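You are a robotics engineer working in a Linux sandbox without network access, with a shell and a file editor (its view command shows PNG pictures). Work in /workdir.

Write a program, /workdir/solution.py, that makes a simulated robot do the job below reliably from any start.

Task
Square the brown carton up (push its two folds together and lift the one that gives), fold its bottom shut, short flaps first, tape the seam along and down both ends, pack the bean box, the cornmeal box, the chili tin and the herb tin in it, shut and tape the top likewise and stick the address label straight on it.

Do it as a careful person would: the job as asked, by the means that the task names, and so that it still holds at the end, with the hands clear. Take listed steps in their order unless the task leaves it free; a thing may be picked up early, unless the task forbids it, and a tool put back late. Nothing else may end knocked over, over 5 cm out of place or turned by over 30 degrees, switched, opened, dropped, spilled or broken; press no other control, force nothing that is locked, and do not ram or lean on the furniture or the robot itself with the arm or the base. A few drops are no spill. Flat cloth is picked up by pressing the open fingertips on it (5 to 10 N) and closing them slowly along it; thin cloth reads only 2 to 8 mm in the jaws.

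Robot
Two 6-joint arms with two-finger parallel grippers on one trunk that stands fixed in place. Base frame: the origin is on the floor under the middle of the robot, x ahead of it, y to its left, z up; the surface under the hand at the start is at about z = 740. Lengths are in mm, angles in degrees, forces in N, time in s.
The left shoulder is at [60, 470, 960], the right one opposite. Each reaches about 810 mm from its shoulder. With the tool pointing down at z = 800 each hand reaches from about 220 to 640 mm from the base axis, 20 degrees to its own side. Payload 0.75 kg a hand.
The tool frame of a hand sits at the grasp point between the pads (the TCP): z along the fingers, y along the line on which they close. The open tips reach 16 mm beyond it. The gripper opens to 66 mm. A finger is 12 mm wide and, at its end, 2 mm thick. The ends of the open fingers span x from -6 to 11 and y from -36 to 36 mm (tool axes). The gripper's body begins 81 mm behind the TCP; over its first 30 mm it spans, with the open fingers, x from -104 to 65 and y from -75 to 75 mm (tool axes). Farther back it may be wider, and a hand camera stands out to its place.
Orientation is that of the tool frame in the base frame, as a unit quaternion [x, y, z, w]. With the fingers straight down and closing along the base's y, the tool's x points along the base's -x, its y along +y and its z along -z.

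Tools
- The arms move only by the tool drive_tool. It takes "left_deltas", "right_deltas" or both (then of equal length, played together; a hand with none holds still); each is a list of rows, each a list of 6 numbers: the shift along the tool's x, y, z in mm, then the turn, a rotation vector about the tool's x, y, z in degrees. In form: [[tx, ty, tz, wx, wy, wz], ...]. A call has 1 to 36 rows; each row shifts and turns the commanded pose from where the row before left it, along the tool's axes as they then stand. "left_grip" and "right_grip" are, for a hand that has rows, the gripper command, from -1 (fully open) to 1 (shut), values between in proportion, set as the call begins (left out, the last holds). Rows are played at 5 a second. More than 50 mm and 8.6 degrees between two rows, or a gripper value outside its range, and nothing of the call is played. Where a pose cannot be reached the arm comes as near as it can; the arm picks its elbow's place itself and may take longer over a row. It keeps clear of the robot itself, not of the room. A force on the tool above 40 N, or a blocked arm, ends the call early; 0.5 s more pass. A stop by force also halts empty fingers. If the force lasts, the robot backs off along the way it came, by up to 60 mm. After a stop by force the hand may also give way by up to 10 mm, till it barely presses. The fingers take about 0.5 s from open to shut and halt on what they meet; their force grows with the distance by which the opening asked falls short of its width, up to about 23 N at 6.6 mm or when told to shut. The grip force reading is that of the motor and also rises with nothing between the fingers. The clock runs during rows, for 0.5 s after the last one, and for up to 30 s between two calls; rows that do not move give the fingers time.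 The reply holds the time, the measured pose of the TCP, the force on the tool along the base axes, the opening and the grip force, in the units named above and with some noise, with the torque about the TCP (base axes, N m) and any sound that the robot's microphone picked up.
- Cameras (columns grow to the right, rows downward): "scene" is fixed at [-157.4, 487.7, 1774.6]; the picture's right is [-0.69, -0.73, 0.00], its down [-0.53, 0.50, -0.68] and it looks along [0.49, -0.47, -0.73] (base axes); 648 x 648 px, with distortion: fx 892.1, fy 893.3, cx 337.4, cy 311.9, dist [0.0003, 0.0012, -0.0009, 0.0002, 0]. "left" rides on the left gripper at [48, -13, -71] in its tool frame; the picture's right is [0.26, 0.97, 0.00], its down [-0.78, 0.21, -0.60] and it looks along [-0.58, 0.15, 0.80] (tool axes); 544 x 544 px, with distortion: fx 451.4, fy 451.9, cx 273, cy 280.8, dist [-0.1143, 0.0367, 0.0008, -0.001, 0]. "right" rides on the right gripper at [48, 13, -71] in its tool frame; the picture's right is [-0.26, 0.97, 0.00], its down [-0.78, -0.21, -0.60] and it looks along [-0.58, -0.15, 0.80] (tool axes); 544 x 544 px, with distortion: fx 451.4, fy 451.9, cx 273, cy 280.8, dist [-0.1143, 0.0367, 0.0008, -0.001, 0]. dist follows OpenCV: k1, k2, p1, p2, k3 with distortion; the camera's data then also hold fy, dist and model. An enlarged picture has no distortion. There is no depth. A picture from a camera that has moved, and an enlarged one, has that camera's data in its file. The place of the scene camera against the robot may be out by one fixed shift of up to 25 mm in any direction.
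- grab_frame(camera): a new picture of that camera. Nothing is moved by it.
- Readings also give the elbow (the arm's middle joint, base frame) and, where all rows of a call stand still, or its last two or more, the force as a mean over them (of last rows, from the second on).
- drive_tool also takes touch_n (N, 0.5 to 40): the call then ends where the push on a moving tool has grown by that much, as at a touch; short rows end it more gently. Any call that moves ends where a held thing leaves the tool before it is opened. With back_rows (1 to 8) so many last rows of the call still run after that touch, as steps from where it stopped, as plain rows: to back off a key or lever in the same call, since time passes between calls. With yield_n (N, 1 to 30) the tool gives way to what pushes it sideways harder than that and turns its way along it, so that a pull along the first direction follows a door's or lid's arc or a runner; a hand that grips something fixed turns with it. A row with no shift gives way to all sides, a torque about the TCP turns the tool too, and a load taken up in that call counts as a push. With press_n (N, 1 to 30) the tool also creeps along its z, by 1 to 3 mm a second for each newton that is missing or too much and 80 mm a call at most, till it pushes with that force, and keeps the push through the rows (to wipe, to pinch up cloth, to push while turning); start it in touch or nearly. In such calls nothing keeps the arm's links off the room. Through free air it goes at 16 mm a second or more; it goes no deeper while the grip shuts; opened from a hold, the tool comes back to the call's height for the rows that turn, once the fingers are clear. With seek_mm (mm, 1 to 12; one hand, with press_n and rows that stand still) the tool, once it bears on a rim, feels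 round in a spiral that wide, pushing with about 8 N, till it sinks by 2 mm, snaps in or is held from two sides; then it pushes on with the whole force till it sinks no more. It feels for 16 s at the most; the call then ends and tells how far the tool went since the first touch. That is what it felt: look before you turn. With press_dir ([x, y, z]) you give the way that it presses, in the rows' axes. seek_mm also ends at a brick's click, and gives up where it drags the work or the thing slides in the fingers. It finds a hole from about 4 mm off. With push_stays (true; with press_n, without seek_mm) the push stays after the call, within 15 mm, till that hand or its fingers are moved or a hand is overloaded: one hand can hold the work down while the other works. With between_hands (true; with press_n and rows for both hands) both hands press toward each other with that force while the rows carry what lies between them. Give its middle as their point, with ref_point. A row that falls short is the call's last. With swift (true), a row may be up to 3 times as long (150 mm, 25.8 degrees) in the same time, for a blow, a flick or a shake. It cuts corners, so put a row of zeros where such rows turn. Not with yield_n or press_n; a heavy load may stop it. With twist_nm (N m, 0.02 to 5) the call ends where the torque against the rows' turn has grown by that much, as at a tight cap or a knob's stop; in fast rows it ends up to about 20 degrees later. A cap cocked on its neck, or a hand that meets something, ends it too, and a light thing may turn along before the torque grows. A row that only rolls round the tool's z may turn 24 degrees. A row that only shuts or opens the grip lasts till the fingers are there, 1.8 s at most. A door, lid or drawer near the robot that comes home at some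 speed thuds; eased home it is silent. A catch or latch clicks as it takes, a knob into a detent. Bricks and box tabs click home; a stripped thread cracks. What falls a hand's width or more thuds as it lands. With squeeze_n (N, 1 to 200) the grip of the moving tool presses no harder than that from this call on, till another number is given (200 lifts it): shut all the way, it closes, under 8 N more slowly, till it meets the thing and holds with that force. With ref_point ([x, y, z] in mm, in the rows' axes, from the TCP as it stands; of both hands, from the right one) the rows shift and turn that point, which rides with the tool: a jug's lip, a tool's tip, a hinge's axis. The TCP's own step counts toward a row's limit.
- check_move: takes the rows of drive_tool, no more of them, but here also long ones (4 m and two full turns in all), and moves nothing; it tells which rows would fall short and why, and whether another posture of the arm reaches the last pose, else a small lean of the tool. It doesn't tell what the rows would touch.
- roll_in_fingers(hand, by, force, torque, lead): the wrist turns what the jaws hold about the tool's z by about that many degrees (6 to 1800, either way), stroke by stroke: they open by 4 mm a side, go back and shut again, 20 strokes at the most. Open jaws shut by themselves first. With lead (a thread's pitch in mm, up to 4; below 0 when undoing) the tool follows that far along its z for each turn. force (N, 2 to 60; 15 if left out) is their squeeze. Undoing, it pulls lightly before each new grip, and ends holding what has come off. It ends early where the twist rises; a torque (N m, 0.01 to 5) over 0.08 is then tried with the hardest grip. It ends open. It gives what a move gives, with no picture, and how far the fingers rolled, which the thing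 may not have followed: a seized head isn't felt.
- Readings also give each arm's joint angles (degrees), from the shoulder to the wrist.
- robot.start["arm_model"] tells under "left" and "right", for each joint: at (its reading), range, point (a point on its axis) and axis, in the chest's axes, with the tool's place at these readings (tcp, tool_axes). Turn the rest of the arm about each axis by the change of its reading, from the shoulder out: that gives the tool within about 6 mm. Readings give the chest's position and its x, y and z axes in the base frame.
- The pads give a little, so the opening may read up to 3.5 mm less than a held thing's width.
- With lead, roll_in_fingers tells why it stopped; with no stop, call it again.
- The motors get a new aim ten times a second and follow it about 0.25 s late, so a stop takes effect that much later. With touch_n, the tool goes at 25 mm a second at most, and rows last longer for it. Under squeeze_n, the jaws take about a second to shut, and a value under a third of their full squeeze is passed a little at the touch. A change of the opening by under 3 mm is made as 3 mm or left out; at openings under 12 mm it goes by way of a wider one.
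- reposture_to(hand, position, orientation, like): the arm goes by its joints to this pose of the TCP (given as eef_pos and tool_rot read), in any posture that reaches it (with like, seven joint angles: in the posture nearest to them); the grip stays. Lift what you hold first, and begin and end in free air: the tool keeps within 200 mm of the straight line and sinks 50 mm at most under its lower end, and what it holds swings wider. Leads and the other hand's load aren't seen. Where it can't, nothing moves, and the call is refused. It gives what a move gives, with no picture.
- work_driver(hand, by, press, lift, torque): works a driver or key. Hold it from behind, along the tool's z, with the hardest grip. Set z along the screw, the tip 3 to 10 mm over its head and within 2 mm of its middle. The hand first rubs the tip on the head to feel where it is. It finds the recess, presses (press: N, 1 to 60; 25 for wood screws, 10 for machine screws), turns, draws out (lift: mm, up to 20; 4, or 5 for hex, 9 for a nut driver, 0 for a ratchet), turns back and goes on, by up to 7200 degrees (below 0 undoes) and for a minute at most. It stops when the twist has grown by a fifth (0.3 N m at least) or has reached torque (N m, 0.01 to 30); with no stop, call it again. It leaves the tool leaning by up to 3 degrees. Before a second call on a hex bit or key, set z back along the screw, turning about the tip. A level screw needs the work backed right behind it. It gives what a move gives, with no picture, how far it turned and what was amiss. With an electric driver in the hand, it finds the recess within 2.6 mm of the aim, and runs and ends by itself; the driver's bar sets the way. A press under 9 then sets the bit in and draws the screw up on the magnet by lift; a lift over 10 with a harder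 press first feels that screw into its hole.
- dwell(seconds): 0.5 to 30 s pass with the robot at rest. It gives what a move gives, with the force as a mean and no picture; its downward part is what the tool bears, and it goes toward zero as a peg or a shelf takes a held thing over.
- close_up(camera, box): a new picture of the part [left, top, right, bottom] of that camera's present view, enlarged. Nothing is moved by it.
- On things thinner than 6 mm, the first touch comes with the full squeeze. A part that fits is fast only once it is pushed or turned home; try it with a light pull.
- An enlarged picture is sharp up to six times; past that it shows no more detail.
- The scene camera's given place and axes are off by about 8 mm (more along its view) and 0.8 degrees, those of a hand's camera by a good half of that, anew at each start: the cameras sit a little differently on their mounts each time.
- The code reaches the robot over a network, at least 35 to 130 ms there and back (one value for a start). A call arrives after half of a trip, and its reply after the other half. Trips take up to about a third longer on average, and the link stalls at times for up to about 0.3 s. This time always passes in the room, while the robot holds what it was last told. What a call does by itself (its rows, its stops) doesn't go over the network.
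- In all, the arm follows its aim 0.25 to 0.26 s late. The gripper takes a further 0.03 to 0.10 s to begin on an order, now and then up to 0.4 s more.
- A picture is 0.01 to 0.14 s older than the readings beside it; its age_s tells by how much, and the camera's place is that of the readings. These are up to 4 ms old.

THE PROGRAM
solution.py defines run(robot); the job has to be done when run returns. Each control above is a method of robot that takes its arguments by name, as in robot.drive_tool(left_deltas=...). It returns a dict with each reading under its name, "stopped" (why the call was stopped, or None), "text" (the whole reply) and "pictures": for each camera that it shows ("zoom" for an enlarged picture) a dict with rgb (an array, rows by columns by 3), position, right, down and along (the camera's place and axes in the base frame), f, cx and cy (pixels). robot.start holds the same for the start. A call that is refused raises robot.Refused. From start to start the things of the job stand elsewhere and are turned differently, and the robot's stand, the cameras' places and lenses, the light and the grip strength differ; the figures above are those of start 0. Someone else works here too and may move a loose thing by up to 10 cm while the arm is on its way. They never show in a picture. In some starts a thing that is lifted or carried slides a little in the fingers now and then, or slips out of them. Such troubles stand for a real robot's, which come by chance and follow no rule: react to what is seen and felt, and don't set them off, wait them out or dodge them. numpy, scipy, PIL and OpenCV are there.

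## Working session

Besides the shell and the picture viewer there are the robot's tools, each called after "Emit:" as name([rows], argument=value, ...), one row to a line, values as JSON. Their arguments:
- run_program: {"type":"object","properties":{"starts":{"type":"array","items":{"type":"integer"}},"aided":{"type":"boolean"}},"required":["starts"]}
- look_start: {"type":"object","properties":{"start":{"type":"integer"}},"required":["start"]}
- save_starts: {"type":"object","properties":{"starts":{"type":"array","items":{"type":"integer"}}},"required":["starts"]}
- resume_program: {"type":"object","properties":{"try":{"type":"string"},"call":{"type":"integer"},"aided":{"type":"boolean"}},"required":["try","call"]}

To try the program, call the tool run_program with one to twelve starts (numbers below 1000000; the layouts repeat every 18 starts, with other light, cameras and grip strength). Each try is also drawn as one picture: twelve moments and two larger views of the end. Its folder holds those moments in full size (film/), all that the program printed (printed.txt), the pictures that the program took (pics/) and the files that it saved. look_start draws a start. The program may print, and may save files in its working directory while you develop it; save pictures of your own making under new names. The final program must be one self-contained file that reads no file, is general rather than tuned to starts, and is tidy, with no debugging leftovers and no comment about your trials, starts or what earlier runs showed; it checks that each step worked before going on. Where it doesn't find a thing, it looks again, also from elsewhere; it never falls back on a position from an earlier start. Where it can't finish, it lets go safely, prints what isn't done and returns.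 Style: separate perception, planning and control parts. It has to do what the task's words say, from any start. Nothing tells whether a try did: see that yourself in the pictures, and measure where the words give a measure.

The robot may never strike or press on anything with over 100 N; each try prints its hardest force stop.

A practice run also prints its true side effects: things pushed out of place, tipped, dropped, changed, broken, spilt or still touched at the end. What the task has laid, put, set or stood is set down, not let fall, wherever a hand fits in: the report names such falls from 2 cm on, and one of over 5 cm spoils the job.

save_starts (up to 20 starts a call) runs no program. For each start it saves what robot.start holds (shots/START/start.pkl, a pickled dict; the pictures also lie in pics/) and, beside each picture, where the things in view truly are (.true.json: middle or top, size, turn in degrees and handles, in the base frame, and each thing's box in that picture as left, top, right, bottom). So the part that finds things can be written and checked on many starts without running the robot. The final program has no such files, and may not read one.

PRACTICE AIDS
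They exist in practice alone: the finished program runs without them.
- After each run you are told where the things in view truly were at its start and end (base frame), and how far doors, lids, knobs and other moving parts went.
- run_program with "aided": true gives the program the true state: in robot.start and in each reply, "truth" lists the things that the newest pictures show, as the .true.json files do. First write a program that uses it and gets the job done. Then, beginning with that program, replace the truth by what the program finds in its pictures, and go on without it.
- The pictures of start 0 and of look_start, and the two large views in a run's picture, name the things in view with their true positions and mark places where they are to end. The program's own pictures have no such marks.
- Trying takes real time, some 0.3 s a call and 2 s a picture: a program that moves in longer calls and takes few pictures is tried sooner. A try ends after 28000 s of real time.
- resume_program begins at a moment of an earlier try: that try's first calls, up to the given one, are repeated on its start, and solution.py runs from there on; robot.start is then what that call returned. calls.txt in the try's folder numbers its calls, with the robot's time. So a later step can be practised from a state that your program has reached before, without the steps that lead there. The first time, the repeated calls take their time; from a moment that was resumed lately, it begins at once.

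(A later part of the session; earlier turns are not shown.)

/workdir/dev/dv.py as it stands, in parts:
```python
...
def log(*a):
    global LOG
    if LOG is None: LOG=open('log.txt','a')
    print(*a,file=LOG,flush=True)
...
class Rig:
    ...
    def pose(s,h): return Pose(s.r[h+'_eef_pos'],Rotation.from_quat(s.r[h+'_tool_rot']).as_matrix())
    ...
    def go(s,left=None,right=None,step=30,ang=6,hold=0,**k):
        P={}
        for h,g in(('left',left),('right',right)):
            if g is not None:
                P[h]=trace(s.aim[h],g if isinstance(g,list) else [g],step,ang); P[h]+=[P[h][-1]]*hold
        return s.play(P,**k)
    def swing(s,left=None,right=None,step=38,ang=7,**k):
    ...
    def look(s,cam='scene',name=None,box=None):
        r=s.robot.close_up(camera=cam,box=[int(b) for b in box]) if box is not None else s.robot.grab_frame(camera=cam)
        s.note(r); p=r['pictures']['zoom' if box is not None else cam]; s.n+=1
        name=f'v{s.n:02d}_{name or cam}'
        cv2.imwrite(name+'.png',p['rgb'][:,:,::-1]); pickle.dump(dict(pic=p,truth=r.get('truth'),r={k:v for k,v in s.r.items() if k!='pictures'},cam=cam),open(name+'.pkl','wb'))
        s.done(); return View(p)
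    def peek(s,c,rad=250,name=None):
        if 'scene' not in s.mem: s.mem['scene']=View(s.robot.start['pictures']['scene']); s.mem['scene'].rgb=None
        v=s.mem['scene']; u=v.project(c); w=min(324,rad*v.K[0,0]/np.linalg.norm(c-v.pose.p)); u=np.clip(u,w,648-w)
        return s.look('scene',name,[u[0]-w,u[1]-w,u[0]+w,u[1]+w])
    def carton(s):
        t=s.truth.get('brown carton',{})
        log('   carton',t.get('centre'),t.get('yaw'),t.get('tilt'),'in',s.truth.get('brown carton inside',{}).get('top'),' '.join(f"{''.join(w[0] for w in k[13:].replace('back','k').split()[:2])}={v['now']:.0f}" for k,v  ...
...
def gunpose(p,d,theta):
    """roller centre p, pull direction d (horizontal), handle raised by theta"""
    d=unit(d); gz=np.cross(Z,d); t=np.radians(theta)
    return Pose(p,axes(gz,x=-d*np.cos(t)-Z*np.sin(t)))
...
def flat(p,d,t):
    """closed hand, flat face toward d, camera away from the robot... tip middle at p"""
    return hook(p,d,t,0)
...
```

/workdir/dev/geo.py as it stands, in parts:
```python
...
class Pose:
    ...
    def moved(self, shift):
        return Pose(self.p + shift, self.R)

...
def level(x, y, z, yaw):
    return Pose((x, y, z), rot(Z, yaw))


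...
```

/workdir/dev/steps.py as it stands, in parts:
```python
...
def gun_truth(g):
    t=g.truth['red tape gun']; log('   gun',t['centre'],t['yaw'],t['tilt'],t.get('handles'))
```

View /workdir/pics/a.jpg

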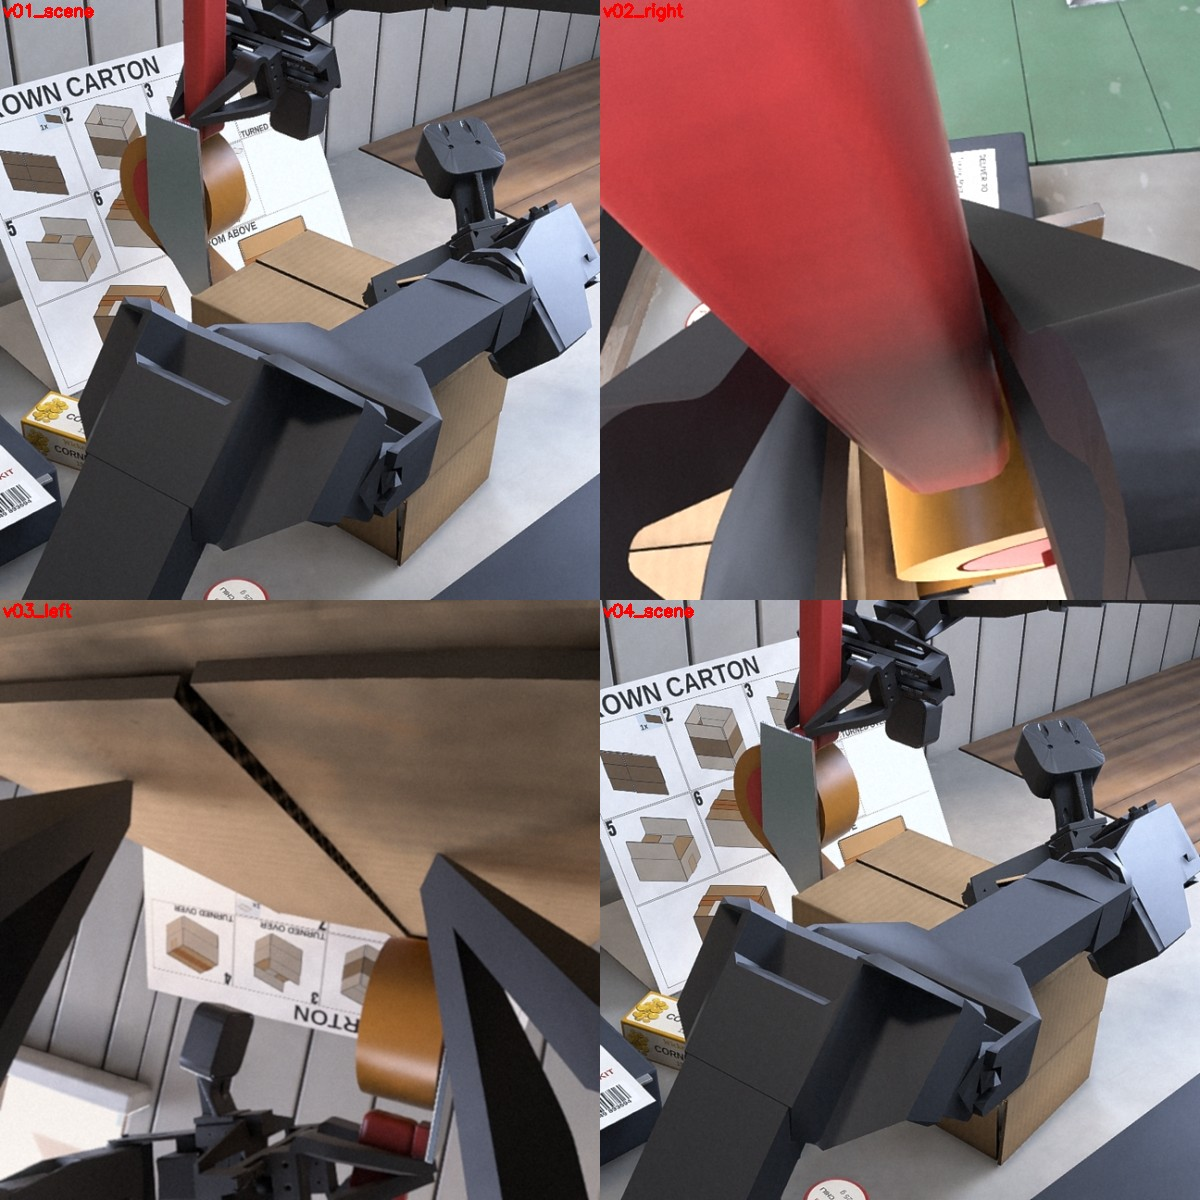

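```bash
cd /workdir && cat > dev/exp.py <<'E'
from steps import *
def run(robot):
    g=Rig(robot,('045_start11',169)); c=vec(430,-110,920)
    def ang(r=200):
        g.peek(c,r); g.carton(); gun_truth(g); log('   pred',g.pose('right')@H.inv()@vec(-141.5,50.5,0),'roller',C.inv()@(g.pose('right')@H.inv()).p)
    C=g.mem['C']; H=g.mem['H']; d=-C.R[:,0]
    G=lambda x,y,z,t: gunpose(C@vec(x,y,z+22),d,t)@H
    for p in [(114,4,-50),(114,4,-25),(114,4,0),(112,4,10),(104,4,14),(90,4,10)]:
        g.go(right=G(*p,88),step=5,hold=2); log('   roller',C.inv()@(g.pose('right')@H.inv()).p)
    ang()
    for p,t in [((60,4,6),85),((30,4,6),80)]:
        g.go(right=G(*p,t),step=5,hold=2); log('   roller',C.inv()@(g.pose('right')@H.inv()).p)
    ang(); g.look('left')
E
echo
```

```text
(no output)
```

Emit:
resume_program(try="045_start11", call=169, aided=true)

```text
start 11: the program ran to its end; ended at 401 s after 11 calls; force stops 0; side effects: parcel front bottom is still touched; parcel gun is still touched; picture: runs/046_start11/film.png
truly, at the start (base frame, mm): brown carton middle [372.0, -107.0, 742.0], turned -90.0 degrees; bean box middle [430.0, 91.0, 760.0], turned -176.0 degrees; brown carton inside top [327.0, -107.0, 818.0], turned -90.0 degrees; cornmeal box middle [554.0, 62.0, 760.0], turned -156.0 degrees; chili tin middle [297.0, 93.0, 760.0], turned 0.0 degrees; herb tin middle [383.0, 175.0, 760.0], turned -113.0 degrees; address label middle [502.0, 193.0, 815.0], turned -90.0 degrees; label feeder middle [528.0, 193.0, 777.0], turned -90.0 degrees; brown carton left bottom flap middle [287.0, -72.0, 748.0], turned to 0.0 degrees (shut 90.0, open 0.0); brown carton left wall middle [372.0, -72.0, 748.0], turned to 2.0 degrees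 (shut 90.0, open 0.0); brown carton front bottom flap middle [283.0, -107.0, 742.0], turned to 0.0 degrees (shut 90.0, open 0.0); brown carton back wall middle [372.0, -257.0, 751.0], turned to 178.0 degrees (shut 90.0, open 0.0); brown carton back bottom flap middle [283.0, -257.0, 751.0], turned to 0.0 degrees (shut 90.0, open 0.0); brown carton left top flap middle [457.0, -72.0, 748.0], turned to 0.0 degrees (shut 90.0, open 0.0); brown carton front top flap middle [461.0, -107.0, 742.0], turned to 0.0 degrees (shut 90.0, open 0.0); wooden tray middle [347.0, 440.0, 752.0], turned -90.0 degrees
truly, at the end (base frame, mm): brown carton middle [348.0, -38.0, 866.0], turned -172.0 degrees; brown carton inside top [359.0, -114.0, 911.0], turned -172.0 degrees; cornmeal box middle [554.0, 62.0, 760.0], turned -156.0 degrees; chili tin middle [297.0, 93.0, 760.0], turned 0.0 degrees; address label middle [502.0, 193.0, 815.0], turned -90.0 degrees; brown carton right bottom flap middle [286.0, -124.0, 913.0], turned to 90.0 degrees (shut 90.0, open 0.0); brown carton front bottom flap middle [354.0, -75.0, 916.0], turned to 90.3 degrees (shut 90.0, open 0.0); brown carton back bottom flap middle [364.0, -152.0, 917.0], turned to 90.1 degrees (shut 90.0, open 0.0); red tape gun middle [442.0, -96.0, 1078.0], turned 8.0 degrees; brown carton right wall middle [248.0, -130.0, 866.0], turned to 89.5 degrees (shut 90.0, open 0.0); brown carton back wall middle [369.0, -190.0, 866.0], turned to 90.5 degrees (shut 90.0, open 0.0); brown carton left bottom flap middle [432.0, -103.0, 913.0], turned to 90.0 degrees (shut 90.0, open 0.0); brown carton left wall middle [469.0, -98.0, 866.0], turned to 89.5 degrees (shut 90.0, open 0.0); brown carton right top flap middle [247.0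, -130.0, 781.0], turned to -0.9 degrees (shut 90.0, open 0.0); brown carton front top flap middle [349.0, -44.0, 777.0], turned to 8.3 degrees (shut 90.0, open 0.0); label feeder middle [528.0, 193.0, 777.0], turned -90.0 degrees
truly, parts that move: brown carton left bottom flap turns from 90 (shut) to 0 (open) degrees: 0 at the start, 0 to 90 on the way, 90 at the end; brown carton left wall turns from 90 (shut) to 0 (open) degrees: 2 at the start, 2 to 89.9 on the way, 89.5 at the end; brown carton front bottom flap turns from 90 (shut) to 0 (open) degrees: 0 at the start, 0 to 90.3 on the way, 90.3 at the end; brown carton back wall turns from 90 (shut) to 0 (open) degrees: 178 at the start, 90.1 to 178 on the way, 90.5 at the end; brown carton back bottom flap turns from 90 (shut) to 0 (open) degrees: 0 at the start, 0 to 90.1 on the way, 90.1 at the end; brown carton left top flap turns from 90 (shut) to 0 (open) degrees: 0 at the start, 0 to 0 on the way, 0 at the end; brown carton front top flap turns from 90 (shut) to 0 (open) degrees: 0 at the start, 0 to 9.3 on the way, 8.3 at the end; brown carton right bottom flap turns from 90 (shut) to 0 (open) degrees: 89.3 at the start, 89.3 to 90 on the way, 90 at the end
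```

```bash
cd /workdir && N=30 W=200 ./last 3 500
```

```text
/workdir/runs/046_start11
#170 r [ 538.  -81. 1047.] e [ 14.4  -8.8 -30.2] [-1.  1. -2.] F [ 8.  2. -6.] M [0.22, -0.75, -0.07] op 19.9 q [22 40 56 71 72 90]
   roller [122.2  -8.9 -57.4]
#171 r [ 537.  -80. 1078.] e [ 13.5  -8.1 -24.4] [-1.  1. -1.] F [ 2. -0. -7.] M [0.19, -0.51, -0.03] op 19.9 q [22 39 51 69 74 96]
   roller [121.3  -8.3 -26.6]
#172 r [ 536.  -78. 1104.] e [ 12.5  -6.2 -23.1] [-1.  1. -1.] F [-4. -2. -6.] M [0.09, -0.41, -0.01] op 19.9 q [ 22  39  46  68  76 100]
   roller [121.4  -5.6  -0.4]
#173 r [ 535.  -79. 1113.] e [ 13.6  -6.4 -24.4] [-1.  1. -1.] F [ 1. -0. -6.] M [0.15, -0.49, -0.01] op 19.9 q [ 22  39  44  68  76 102]
   roller [120.1  -6.3   8.4]
#174 r [ 527.  -79. 1120.] e [ 13.7  -5.7 -20.9] [-1.  1. -1.] F [11.  3.  0.] M [0.0, -0.38, 0.08] op 19.9 q [ 22  37  47  68  76 101]
    {'heard': 'rip'}
   roller [113.   -4.4  15.6]
#175 r [ 517.  -84. 1121.] e [ 17.6  -8.5 -15.8] [-0. -0. -2.] F [13.  4.  1.] M [0.16, -0.87, 0.06] op 19.9 q [22 33 55 69 74 97]
   roller [106.2  -6.6  16.1]
   carton [372.0, -35.0, 866.0] -171.0 90 in [383.0, -110.0, 911.0] kb=89 kw=90 fb=90 ft=8 lb=90 lw=90 rb=90 rt=-1 rw=90
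   gun [537.0, -90.0, 1070.0] 9.0 90 [[512.0, -94.0, 1162.0]]
   pred [ 537.7  -94.5 1075.9] roller [106.2  -6.6  16.1]
#177 r [ 479.  -93. 1123.] e [ 19.1 -11.3 -11.1] [ 0. -1. -2.] F [12.  3.  1.] M [0.18, -1.05, 0.09] op 21.0 q [23 22 71 71 69 88]
   roller [ 79.5 -10.   16.7]
#178 r [ 420.  -91. 1126.] e [ 5.3 -1.5 -8.9] [ 0.  2. -1.] F [5. 2. 1.] M [-0.05, 0.07, 0.02] op 19.9 q [27 12 87 74 65 80]
    {'heard': 'rip'}
   roller [29.8  2.7 19.1]
   carton [348.0, -38.0, 866.0] -172.0 90 in [359.0, -114.0, 911.0] kb=90 kw=90 fb=90 ft=8 lb=90 lw=90 rb=90 rt=-1 rw=90
   gun [442.0, -96.0, 1078.0] 8.0 89 [[411.0, -102.0, 1168.0]]
   pred [ 444.9  -99.7 1083. ] roller [29.8  2.7 19.1]
```

View /workdir/pics/a.jpg

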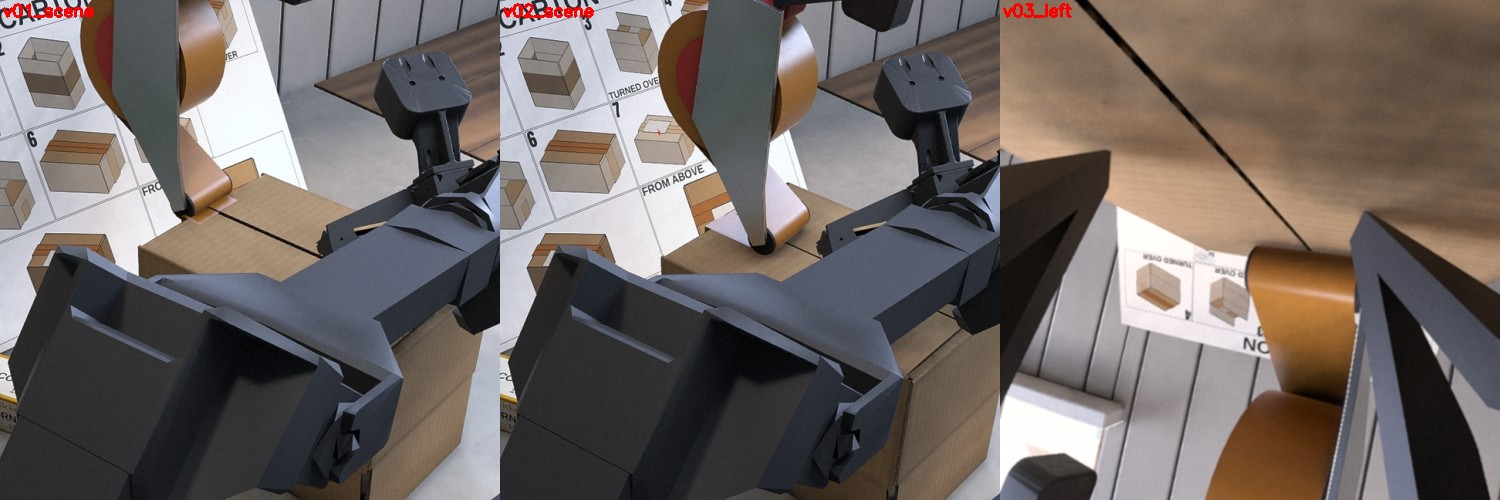

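```bash
cd /workdir && ./py - <<'E'
import cv2,numpy as np
a=cv2.imread('runs/046_start11/v01_scene.png');b=cv2.imread('runs/046_start11/v02_scene.png')
print(a.shape)
f=lambda i:cv2.resize(i[150:400,130:480],None,fx=2.2,fy=2.2,interpolation=cv2.INTER_CUBIC)
cv2.imwrite('pics/a.jpg',np.hstack([f(a),f(b)]))
E
tail -15 runs/046_start11/calls.txt | cut -c1-200
```

```text
(648, 648, 3)
166 382.1 s drive_tool
167 383.5 s drive_tool
168 384.7 s drive_tool
169 384.7 s close_up
170 386.3 s drive_tool
171 388.3 s drive_tool
172 390.2 s drive_tool
173 391.8 s drive_tool
174 393.2 s drive_tool
175 394.7 s drive_tool
176 394.8 s close_up
177 397.6 s drive_tool
178 400.5 s drive_tool
179 400.6 s close_up
180 400.7 s grab_frame
```

View /workdir/pics/a.jpg

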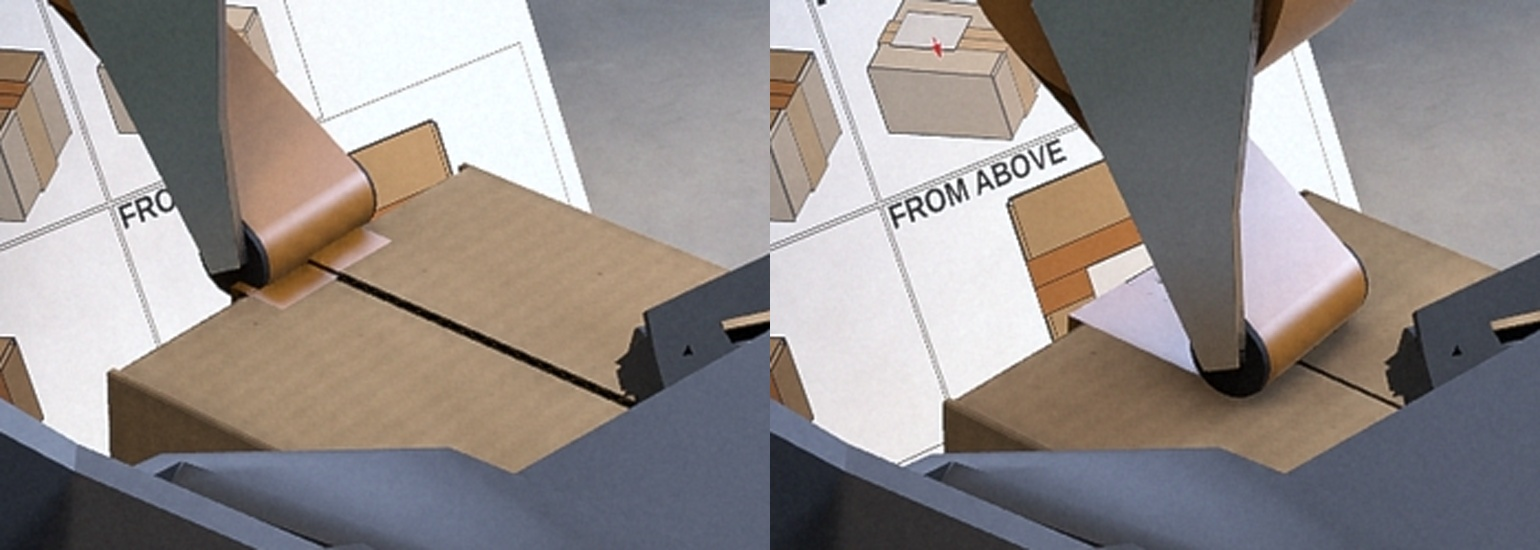

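```bash
cd /workdir
cat > dev/exp.py <<'E'
from steps import *
def run(robot):
    g=Rig(robot,('046_start11',180)); c=vec(340,-110,900)
    def ang(r=220):
        g.peek(c,r); g.carton(); gun_truth(g); log('   pred',g.pose('right')@H.inv()@vec(-141.5,50.5,0),'roller',C.inv()@(g.pose('right')@H.inv()).p)
    C=g.mem['C']=level(359,-114,916.5,8); H=g.mem['H']; d=-C.R[:,0]
    G=lambda x,y,z,t: gunpose(C@vec(x,y,z+16),d,t)@H
    L=g.aim['left']
    side=lambda dz: flat(C@vec(0,56,2+dz),-C.R[:,1],35)
    g.go(left=[L.moved(Z*55),L.moved(vec(-20,60,65))],grip={'left':1}); ang()
    g.swing(left=side(40)); g.go(left=side(-22),step=8,hold=2); ang()
    for p,t in [((20,0,10),70),((-40,0,10),50),((-95,0,10),34),((-110,0,10),32),((-122,0,6),32),((-123,0,-8),30),((-119,0,-30),28),((-119,0,-58),28)]:
        g.go(right=G(*p,t),step=8,ang=3,hold=2); log('   roller',C.inv()@(g.pose('right')@H.inv()).p)
        if p[0] in(-95,-123): ang()
    ang()
E
echo
```

```text
(no output)
```

Emit:
resume_program(try="046_start11", call=180, aided=true)

```text
start 11: the program crashed; ended at 418 s after 9 calls; force stops 0; side effects: parcel front bottom is still touched; parcel gun is still touched; picture: runs/047_start11/film.png
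truly, at the start (base frame, mm): brown carton middle [372.0, -107.0, 742.0], turned -90.0 degrees; bean box middle [430.0, 91.0, 760.0], turned -176.0 degrees; brown carton inside top [327.0, -107.0, 818.0], turned -90.0 degrees; cornmeal box middle [554.0, 62.0, 760.0], turned -156.0 degrees; chili tin middle [297.0, 93.0, 760.0], turned 0.0 degrees; herb tin middle [383.0, 175.0, 760.0], turned -113.0 degrees; address label middle [502.0, 193.0, 815.0], turned -90.0 degrees; label feeder middle [528.0, 193.0, 777.0], turned -90.0 degrees; brown carton left bottom flap middle [287.0, -72.0, 748.0], turned to 0.0 degrees (shut 90.0, open 0.0); brown carton left wall middle [372.0, -72.0, 748.0], turned to 2.0 degrees (shut 90.0, open 0.0); brown carton front bottom flap middle [283.0, -107.0, 742.0], turned to 0.0 degrees (shut 90.0, open 0.0); brown carton back wall middle [372.0, -257.0, 751.0], turned to 178.0 degrees (shut 90.0, open 0.0); brown carton back bottom flap middle [283.0, -257.0, 751.0], turned to 0.0 degrees (shut 90.0, open 0.0); brown carton left top flap middle [457.0, -72.0, 748.0], turned to 0.0 degrees (shut 90.0, open 0.0); brown carton front top flap middle [461.0, -107.0, 742.0], turned to 0.0 degrees (shut 90.0, open 0.0); wooden tray middle [347.0, 440.0, 752.0], turned -90.0 degrees
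truly, at the end (base frame, mm): brown carton middle [349.0, -44.0, 866.0], turned -172.0 degrees; bean box middle [430.0, 91.0, 760.0], turned -176.0 degrees; brown carton inside top [360.0, -120.0, 911.0], turned -172.0 degrees; cornmeal box middle [554.0, 62.0, 760.0], turned -156.0 degrees; chili tin middle [297.0, 93.0, 760.0], turned 0.0 degrees; herb tin middle [383.0, 175.0, 760.0], turned -113.0 degrees; address label middle [502.0, 193.0, 815.0], turned -90.0 degrees; brown carton front bottom flap middle [355.0, -81.0, 917.0], turned to 90.3 degrees (shut 90.0, open 0.0); red tape gun middle [175.0, -135.0, 1056.0], turned 10.0 degrees; brown carton right bottom flap middle [287.0, -130.0, 913.0], turned to 90.0 degrees (shut 90.0, open 0.0); brown carton back bottom flap middle [365.0, -158.0, 917.0], turned to 90.1 degrees (shut 90.0, open 0.0); brown carton right wall middle [249.0, -136.0, 866.0], turned to 89.5 degrees (shut 90.0, open 0.0); brown carton front top flap middle [350.0, -46.0, 778.0], turned to 4.1 degrees (shut 90.0, open 0.0); brown carton left top flap middle [469.0, -104.0, 781.0], turned to 1.4 degrees (shut 90.0, open 0.0); brown carton right top flap middle [248.0, -135.0, 781.0], turned to -0.9 degrees (shut 90.0, open 0.0); label feeder middle [528.0, 193.0, 777.0], turned -90.0 degrees
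truly, parts that move: brown carton left bottom flap turns from 90 (shut) to 0 (open) degrees: 0 at the start, 0 to 90 on the way, 90 at the end; brown carton left wall turns from 90 (shut) to 0 (open) degrees: 2 at the start, 2 to 89.8 on the way, 89.5 at the end; brown carton front bottom flap turns from 90 (shut) to 0 (open) degrees: 0 at the start, 0 to 90.3 on the way, 90.3 at the end; brown carton back wall turns from 90 (shut) to 0 (open) degrees: 178 at the start, 90.5 to 178 on the way, 90.5 at the end; brown carton back bottom flap turns from 90 (shut) to 0 (open) degrees: 0 at the start, 0 to 90.2 on the way, 90.1 at the end; brown carton left top flap turns from 90 (shut) to 0 (open) degrees: 0 at the start, 0 to 1.4 on the way, 1.4 at the end; brown carton front top flap turns from 90 (shut) to 0 (open) degrees: 0 at the start, 0 to 8.8 on the way, 4.1 at the end; brown carton right bottom flap turns from 90 (shut) to 0 (open) degrees: 90 at the start, 90 to 90 on the way, 90 at the end
Traceback (most recent call last):
  File "solution.py", line 6, in run
    exp.run(robot)
    ~~~~~~~^^^^^^^
  File "/workdir/dev/exp.py", line 13, in run
    g.go(right=G(*p,t),step=8,ang=3,hold=2); log('   roller',C.inv()@(g.pose('right')@H.inv()).p)
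    ~~~~^^^^^^^^^^^^^^^^^^^^^^^^^^^^^^^^^^^
  File "/workdir/dev/dv.py", line 95, in go
    return s.play(P,**k)
           ~~~~~~^^^^^^^
  File "/workdir/dev/dv.py", line 62, in play
    log('UNREACHABLE',h,i,n,g.p,q,ik(h,g)); raise RuntimeError('unreachable')
                                            ^^^^^^^^^^^^^^^^^^^^^^^^^^^^^^^^^
RuntimeError: unreachable
```

```bash
cd /workdir && N=50 W=170 ./last 3 500
```

```text
/workdir/runs/047_start11
#181 l [300. -53. 966.] e [ 3.2 -0.1 -8.5] [ 1. -0.  0.] F [ 2. -6. -0.] M [0.04, 0.01, -0.01] op 0.0 q [ 77  29  76 -46  56  76]
   carton [348.0, -37.0, 866.0] -172.0 90 in [359.0, -113.0, 911.0] kb=90 kw=90 fb=90 ft=9 lb=90 lt=1 lw=90 rb=90 rt=-1 rw=90
   gun [442.0, -96.0, 1078.0] 8.0 89 [[411.0, -102.0, 1168.0]]
   pred [ 444.3  -99.8 1082.8] roller [57.3  3.  19. ]
#183 l [356. -48. 968.] e [ 3.2  0.7 -3.1] [ 1. -0.  0.] F [-4.  4.  0.] M [0.04, 0.07, -0.01] op 0.0 q [55 29 72 18 48 55]
#184 l [356. -53. 928.] e [ 3.3 -3.6 18.4] [-2. -1.  0.] F [-2.  1. 14.] M [-0.01, 0.15, -0.05] op 0.0 q [55 31 78 23 38 49]
   carton [349.0, -43.0, 866.0] -172.0 90 in [360.0, -119.0, 911.0] kb=90 kw=90 fb=90 ft=4 lb=90 lt=1 lw=90 rb=90 rt=-1 rw=90
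   gun [441.0, -96.0, 1078.0] 8.0 89 [[410.0, -102.0, 1168.0]]
   pred [ 443.7  -99.7 1083.2] roller [56.7  3.2 19.4]
#186 r [ 349. -105. 1122.] e [ 4.2 -1.3 -8. ] [-0.  1. -1.] F [4. 2. 0.] M [-0.03, 0.0, 0.05] op 19.9 q [ 31  -2 107  78  55  65]
    {'heard': 'rip'}
   roller [20.4 -2.5 17.5]
#187 r [ 226. -120. 1096.] e [  2.1  -0.2 -11.2] [-1.  1. -1.] F [ 3.  3. -3.] M [0.0, 0.29, 0.07] op 19.9 q [ 47 -23 135  95  36  34]
    {'heard': 'rip'}
   roller [-41.   -2.8  13.3]
#188 r [ 129. -134. 1063.] e [  1.9  -0.6 -12.2] [-1.  1. -1.] F [ 2.  3. -4.] M [0.05, 0.33, 0.0] op 19.9 q [ 75 -33 152 161  18 -37]
   roller [-96.4  -4.8  11. ]
   carton [349.0, -44.0, 866.0] -172.0 90 in [360.0, -120.0, 911.0] kb=90 kw=90 fb=90 ft=4 lb=90 lt=1 lw=90 rb=90 rt=-1 rw=90
   gun [175.0, -135.0, 1056.0] 10.0 87 [[89.0, -150.0, 1094.0]]
   pred [ 178.3 -141.1 1050.5] roller [-96.4  -4.8  11. ]
UNREACHABLE right 1 5 [ 114.6 -135.6 1071.8] [ 77.5 -35.5 151.8 167.4  17.3 -44. ] [array([ 80.1, -35.8, 152.4, 176.6,  17.5, -52.9]), array([ 80.1, -35.8, 152.4,  -3.4, 
           ~~~~~~^^^^^^^
  File "/workdir/dev/dv.py", line 62, in play
    log('UNREACHABLE',h,i,n,g.p,q,ik(h,g)); raise RuntimeError('unreachable')
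                                            ^^^^^^^^^^^^^^^^^^^^^^^^^^^^^^^^^
RuntimeError: unreachable
```

View /workdir/pics/a.jpg

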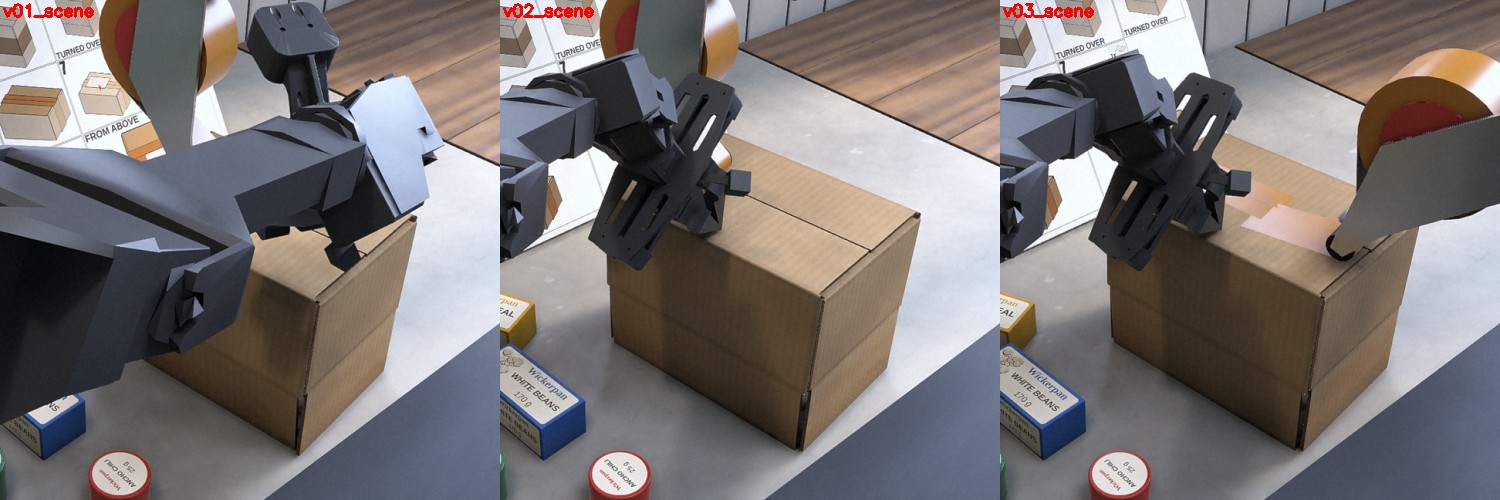

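```bash
cd /workdir
cat > dev/exp.py <<'E'
from steps import *
def run(robot):
    g=Rig(robot,('047_start11',189)); c=vec(340,-80,900)
    def ang(r=220):
        g.peek(c,r); g.carton(); gun_truth(g); log('   pred',g.pose('right')@H.inv()@vec(-141.5,50.5,0),'roller',C.inv()@(g.pose('right')@H.inv()).p)
    C=g.mem['C']; H=g.mem['H']
    s=vec(30,40,0)
    g.go(left=g.aim['left'].moved(s),right=g.aim['right'].moved(s),step=8,hold=2); ang()
    t=g.fresh; C=g.mem['C']=level(*t['brown carton inside']['top'][:2],916.5,t['brown carton']['yaw']+180); d=-C.R[:,0]
    G=lambda x,y,z,t: gunpose(C@vec(x,y-5,z+12),d,t)@H
    for p,t in [((-108,0,10),34),((-122,0,8),34),((-123,0,-8),33),((-118,0,-30),32),((-118,0,-58),32)]:
        g.go(right=G(*p,t),step=6,ang=3,hold=2); log('   roller',C.inv()@(g.pose('right')@H.inv()).p)
        if p[2] in(-8,-58): ang()
    for t in (40,48,56,64):
        g.go(right=G(-120,0,-58,t),step=6,ang=2,hold=2); log('   roller',C.inv()@(g.pose('right')@H.inv()).p)
    ang()
    g.go(right=G(-170,0,-40,60),step=6,ang=2,hold=2); ang()
    g.go(right=G(-170,-80,20,60),step=16,ang=2,hold=2); ang()
E
echo
```

```text
(no output)
```

Emit:
resume_program(try="047_start11", call=189, aided=true)

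```text
start 11: the program crashed; ended at 425 s after 4 calls; force stops 0; side effects: parcel front bottom is still touched; parcel gun is still touched; picture: runs/048_start11/film.png
truly, at the start (base frame, mm): brown carton middle [372.0, -107.0, 742.0], turned -90.0 degrees; bean box middle [430.0, 91.0, 760.0], turned -176.0 degrees; brown carton inside top [327.0, -107.0, 818.0], turned -90.0 degrees; cornmeal box middle [554.0, 62.0, 760.0], turned -156.0 degrees; chili tin middle [297.0, 93.0, 760.0], turned 0.0 degrees; herb tin middle [383.0, 175.0, 760.0], turned -113.0 degrees; address label middle [502.0, 193.0, 815.0], turned -90.0 degrees; label feeder middle [528.0, 193.0, 777.0], turned -90.0 degrees; brown carton left bottom flap middle [287.0, -72.0, 748.0], turned to 0.0 degrees (shut 90.0, open 0.0); brown carton left wall middle [372.0, -72.0, 748.0], turned to 2.0 degrees (shut 90.0, open 0.0); brown carton front bottom flap middle [283.0, -107.0, 742.0], turned to 0.0 degrees (shut 90.0, open 0.0); brown carton back wall middle [372.0, -257.0, 751.0], turned to 178.0 degrees (shut 90.0, open 0.0); brown carton back bottom flap middle [283.0, -257.0, 751.0], turned to 0.0 degrees (shut 90.0, open 0.0); brown carton left top flap middle [457.0, -72.0, 748.0], turned to 0.0 degrees (shut 90.0, open 0.0); brown carton front top flap middle [461.0, -107.0, 742.0], turned to 0.0 degrees (shut 90.0, open 0.0); wooden tray middle [347.0, 440.0, 752.0], turned -90.0 degrees
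truly, at the end (base frame, mm): brown carton middle [367.0, -16.0, 862.0], turned -172.0 degrees; bean box middle [430.0, 91.0, 760.0], turned -176.0 degrees; brown carton inside top [378.0, -86.0, 915.0], turned -172.0 degrees; cornmeal box middle [554.0, 62.0, 760.0], turned -156.0 degrees; chili tin middle [297.0, 93.0, 760.0], turned 0.0 degrees; herb tin middle [383.0, 175.0, 760.0], turned -113.0 degrees; address label middle [502.0, 193.0, 815.0], turned -90.0 degrees; brown carton front bottom flap middle [372.0, -48.0, 917.0], turned to 90.3 degrees (shut 90.0, open 0.0); red tape gun middle [168.0, -116.0, 1050.0], turned 10.0 degrees; brown carton left bottom flap middle [450.0, -75.0, 917.0], turned to 90.0 degrees (shut 90.0, open 0.0); brown carton back bottom flap middle [382.0, -124.0, 925.0], turned to 90.1 degrees (shut 90.0, open 0.0); brown carton right bottom flap middle [304.0, -97.0, 917.0], turned to 90.0 degrees (shut 90.0, open 0.0); brown carton right wall middle [267.0, -108.0, 871.0], turned to 89.5 degrees (shut 90.0, open 0.0); brown carton front top flap middle [370.0, -34.0, 776.0], turned to 13.5 degrees (shut 90.0, open 0.0); brown carton left top flap middle [489.0, -84.0, 786.0], turned to 1.4 degrees (shut 90.0, open 0.0); brown carton right top flap middle [268.0, -117.0, 786.0], turned to -0.9 degrees (shut 90.0, open 0.0)
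truly, parts that move: brown carton left bottom flap turns from 90 (shut) to 0 (open) degrees: 0 at the start, 0 to 90 on the way, 90 at the end; brown carton left wall turns from 90 (shut) to 0 (open) degrees: 2 at the start, 2 to 89.5 on the way, 89.5 at the end; brown carton front bottom flap turns from 90 (shut) to 0 (open) degrees: 0 at the start, 0 to 90.3 on the way, 90.3 at the end; brown carton back wall turns from 90 (shut) to 0 (open) degrees: 178 at the start, 178 to 178 on the way, 178 at the end; brown carton back bottom flap turns from 90 (shut) to 0 (open) degrees: 0 at the start, 0 to 90.2 on the way, 90.1 at the end; brown carton left top flap turns from 90 (shut) to 0 (open) degrees: 0 at the start, 0 to 1.4 on the way, 1.4 at the end; brown carton front top flap turns from 90 (shut) to 0 (open) degrees: 0 at the start, 0 to 13.5 on the way, 13.5 at the end; brown carton right bottom flap turns from 90 (shut) to 0 (open) degrees: 90 at the start, 90 to 90 on the way, 90 at the end
Traceback (most recent call last):
  File "solution.py", line 6, in run
    exp.run(robot)
    ~~~~~~~^^^^^^^
  File "/workdir/dev/exp.py", line 12, in run
    g.go(right=G(*p,t),step=6,ang=3,hold=2); log('   roller',C.inv()@(g.pose('right')@H.inv()).p)
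    ~~~~^^^^^^^^^^^^^^^^^^^^^^^^^^^^^^^^^^^
  File "/workdir/dev/dv.py", line 95, in go
    return s.play(P,**k)
           ~~~~~~^^^^^^^
  File "/workdir/dev/dv.py", line 62, in play
    log('UNREACHABLE',h,i,n,g.p,q,ik(h,g)); raise RuntimeError('unreachable')
                                            ^^^^^^^^^^^^^^^^^^^^^^^^^^^^^^^^^
RuntimeError: unreachable
```

```bash
cd /workdir && N=60 W=170 ./last 3 500
```

```text
/workdir/runs/048_start11
#190 l [374. -20. 927.] e [ -8.7 -10.9  17.1] [-1. -1. -1.] F [-1. -3. 10.] M [-0.1, 0.01, -0.02] op 0.0 q [51 28 82 28 40 41]
#190 r [ 158.  -95. 1063.] e [ -0.   -0.8 -12.5] [-1.  1. -1.] F [-2. -3. -5.] M [-0.09, 0.3, -0.03] op 19.9 q [ 69 -22 144 152  23 -30]
   carton [367.0, -17.0, 863.0] -172.0 83 in [378.0, -87.0, 916.0] kb=90 fb=90 ft=11 lb=90 lt=1 lw=90 rb=90 rw=90
   gun [203.0, -94.0, 1055.0] 10.0 87 [[117.0, -110.0, 1093.0]]
   pred [ 206.4 -101.2 1050.2] roller [-62.9  30.7  10.8]
#192 r [ 136. -115. 1061.] e [ 1.7 -1.2 -9.7] [-1.  0. -1.] F [ 2.  4. -3.] M [0.09, 0.15, 0.08] op 19.6 q [ 74 -28 149 162  21 -38]
    {'heard': 'snap'}
   roller [-107.9   -9.    11.2]
#193 r [ 122. -117. 1057.] e [  1.8  -1.2 -12.5] [-1.  1. -1.] F [ 2.  4. -5.] M [0.06, 0.33, 0.01] op 19.9 q [ 78 -28 150 174  21 -49]
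   roller [-123.4  -10.1    4.9]
UNREACHABLE right 1 6 [ 118.8 -115.7 1059.9] [ 79.4 -29.6 150.2 174.7  21.2 -50.3] [array([ 79.7, -28.9, 150.9, 175.9,  22.6, -51.7]), array([ 79.7, -28.9, 150.9,  -4.1, 
           ~~~~~~^^^^^^^
  File "/workdir/dev/dv.py", line 62, in play
    log('UNREACHABLE',h,i,n,g.p,q,ik(h,g)); raise RuntimeError('unreachable')
                                            ^^^^^^^^^^^^^^^^^^^^^^^^^^^^^^^^^
RuntimeError: unreachable
```

View /workdir/pics/a.jpg

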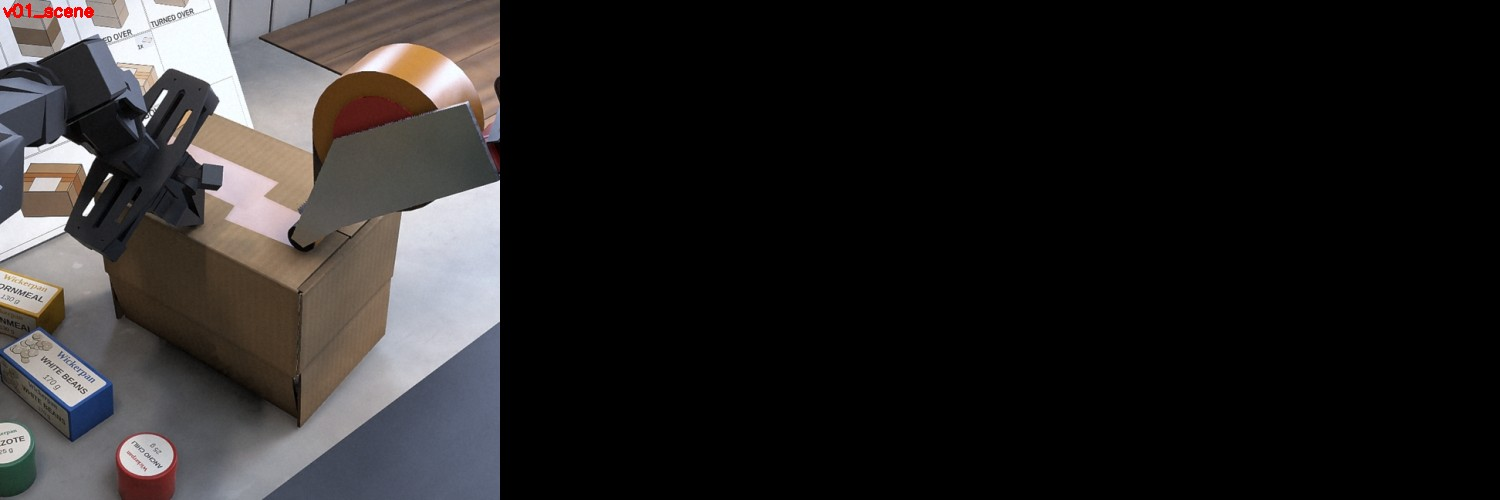

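```bash
cd /workdir
cat > dev/exp.py <<'E'
from steps import *
def run(robot):
    g=Rig(robot,('045_start11',169)); c=vec(370,-110,900)
    def ang(r=220):
        g.peek(c,r); g.carton(); gun_truth(g); log('   pred',g.pose('right')@H.inv()@vec(-141.5,50.5,0),'roller',C.inv()@(g.pose('right')@H.inv()).p)
    C=g.mem['C']; H=g.mem['H']; d=-C.R[:,0]
    G=lambda x,y,z,t,w=0: gunpose(C@vec(x,y,z),rot(Z,w)@d,t)@H
    def roll(*P):
        for p in P:
            g.go(right=G(*p),step=6,ang=3,hold=1); log('   roller',C.inv()@(g.pose('right')@H.inv()).p)
    roll((116,2,-28,88),(116,2,20,88),(116,2,42,88),(100,0,42,88),(85,-3,30,86),(30,-4,24,78))
    L=g.aim['left']
    side=lambda dz: flat(C@vec(0,56,2+dz),-C.R[:,1],35)
    g.go(left=[L.moved(Z*55),L.moved(vec(-20,60,65))],grip={'left':1})
    g.swing(left=side(40)); g.go(left=side(-18),step=8,hold=2); ang()
    roll((-40,-8,22,55,-3),(-100,-9,22,40,-8)); ang()
    roll((-122,-9,20,37,-9),(-123,-9,4,36,-10),(-118,-9,-20,35,-10)); ang(); roll((-118,-9,-46,35,-10)); ang()
    roll(*[(-120,-9,-46,t,-10) for t in (43,51,59,67)]); ang()
    roll((-170,-9,-30,62,-10)); ang()
E
echo
```

```text
(no output)
```

Emit:
resume_program(try="045_start11", call=169, aided=true)

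```text
start 11: the program crashed; ended at 414 s after 13 calls; force stops 0; side effects: parcel front bottom is still touched; parcel gun is still touched; picture: runs/049_start11/film.png
truly, at the start (base frame, mm): brown carton middle [372.0, -107.0, 742.0], turned -90.0 degrees; bean box middle [430.0, 91.0, 760.0], turned -176.0 degrees; brown carton inside top [327.0, -107.0, 818.0], turned -90.0 degrees; cornmeal box middle [554.0, 62.0, 760.0], turned -156.0 degrees; chili tin middle [297.0, 93.0, 760.0], turned 0.0 degrees; herb tin middle [383.0, 175.0, 760.0], turned -113.0 degrees; address label middle [502.0, 193.0, 815.0], turned -90.0 degrees; label feeder middle [528.0, 193.0, 777.0], turned -90.0 degrees; brown carton left bottom flap middle [287.0, -72.0, 748.0], turned to 0.0 degrees (shut 90.0, open 0.0); brown carton left wall middle [372.0, -72.0, 748.0], turned to 2.0 degrees (shut 90.0, open 0.0); brown carton front bottom flap middle [283.0, -107.0, 742.0], turned to 0.0 degrees (shut 90.0, open 0.0); brown carton back wall middle [372.0, -257.0, 751.0], turned to 178.0 degrees (shut 90.0, open 0.0); brown carton back bottom flap middle [283.0, -257.0, 751.0], turned to 0.0 degrees (shut 90.0, open 0.0); brown carton left top flap middle [457.0, -72.0, 748.0], turned to 0.0 degrees (shut 90.0, open 0.0); brown carton front top flap middle [461.0, -107.0, 742.0], turned to 0.0 degrees (shut 90.0, open 0.0); wooden tray middle [347.0, 440.0, 752.0], turned -90.0 degrees
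truly, at the end (base frame, mm): brown carton middle [376.0, -38.0, 866.0], turned -171.0 degrees; bean box middle [430.0, 91.0, 760.0], turned -176.0 degrees; brown carton inside top [388.0, -114.0, 911.0], turned -171.0 degrees; cornmeal box middle [554.0, 62.0, 760.0], turned -156.0 degrees; chili tin middle [297.0, 93.0, 760.0], turned 0.0 degrees; herb tin middle [383.0, 175.0, 760.0], turned -113.0 degrees; address label middle [502.0, 193.0, 815.0], turned -90.0 degrees; brown carton front bottom flap middle [382.0, -76.0, 917.0], turned to 90.3 degrees (shut 90.0, open 0.0); red tape gun middle [212.0, -130.0, 1061.0], turned 3.0 degrees; brown carton right bottom flap middle [315.0, -125.0, 913.0], turned to 90.0 degrees (shut 90.0, open 0.0); brown carton back bottom flap middle [393.0, -152.0, 917.0], turned to 90.3 degrees (shut 90.0, open 0.0); brown carton left wall middle [498.0, -98.0, 866.0], turned to 89.7 degrees (shut 90.0, open 0.0); brown carton right wall middle [277.0, -131.0, 866.0], turned to 89.7 degrees (shut 90.0, open 0.0); brown carton front top flap middle [377.0, -42.0, 778.0], turned to 4.9 degrees (shut 90.0, open 0.0); brown carton back wall middle [399.0, -190.0, 866.0], turned to 90.3 degrees (shut 90.0, open 0.0); brown carton left top flap middle [497.0, -98.0, 781.0], turned to 1.4 degrees (shut 90.0, open 0.0)
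truly, parts that move: brown carton left bottom flap turns from 90 (shut) to 0 (open) degrees: 0 at the start, 0 to 90 on the way, 90 at the end; brown carton left wall turns from 90 (shut) to 0 (open) degrees: 2 at the start, 2 to 89.8 on the way, 89.7 at the end; brown carton front bottom flap turns from 90 (shut) to 0 (open) degrees: 0 at the start, 0 to 90.3 on the way, 90.3 at the end; brown carton back wall turns from 90 (shut) to 0 (open) degrees: 178 at the start, 90.2 to 178 on the way, 90.3 at the end; brown carton back bottom flap turns from 90 (shut) to 0 (open) degrees: 0 at the start, 0 to 90.3 on the way, 90.3 at the end; brown carton left top flap turns from 90 (shut) to 0 (open) degrees: 0 at the start, 0 to 1.4 on the way, 1.4 at the end; brown carton front top flap turns from 90 (shut) to 0 (open) degrees: 0 at the start, 0 to 8.8 on the way, 4.9 at the end; brown carton right bottom flap turns from 90 (shut) to 0 (open) degrees: 90 at the start, 90 to 90 on the way, 90 at the end
Traceback (most recent call last):
  File "solution.py", line 6, in run
    exp.run(robot)
    ~~~~~~~^^^^^^^
  File "/workdir/dev/exp.py", line 17, in run
    roll((-122,-9,20,37,-9),(-123,-9,4,36,-10),(-118,-9,-20,35,-10)); ang(); roll((-118,-9,-46,35,-10)); ang()
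    ~~~~^^^^^^^^^^^^^^^^^^^^^^^^^^^^^^^^^^^^^^^^^^^^^^^^^^^^^^^^^^^^
  File "/workdir/dev/exp.py", line 10, in roll
    g.go(right=G(*p),step=6,ang=3,hold=1); log('   roller',C.inv()@(g.pose('right')@H.inv()).p)
    ~~~~^^^^^^^^^^^^^^^^^^^^^^^^^^^^^^^^^
  File "/workdir/dev/dv.py", line 95, in go
    return s.play(P,**k)
           ~~~~~~^^^^^^^
  File "/workdir/dev/dv.py", line 62, in play
    log('UNREACHABLE',h,i,n,g.p,q,ik(h,g)); raise RuntimeError('unreachable')
                                            ^^^^^^^^^^^^^^^^^^^^^^^^^^^^^^^^^
RuntimeError: unreachable
```

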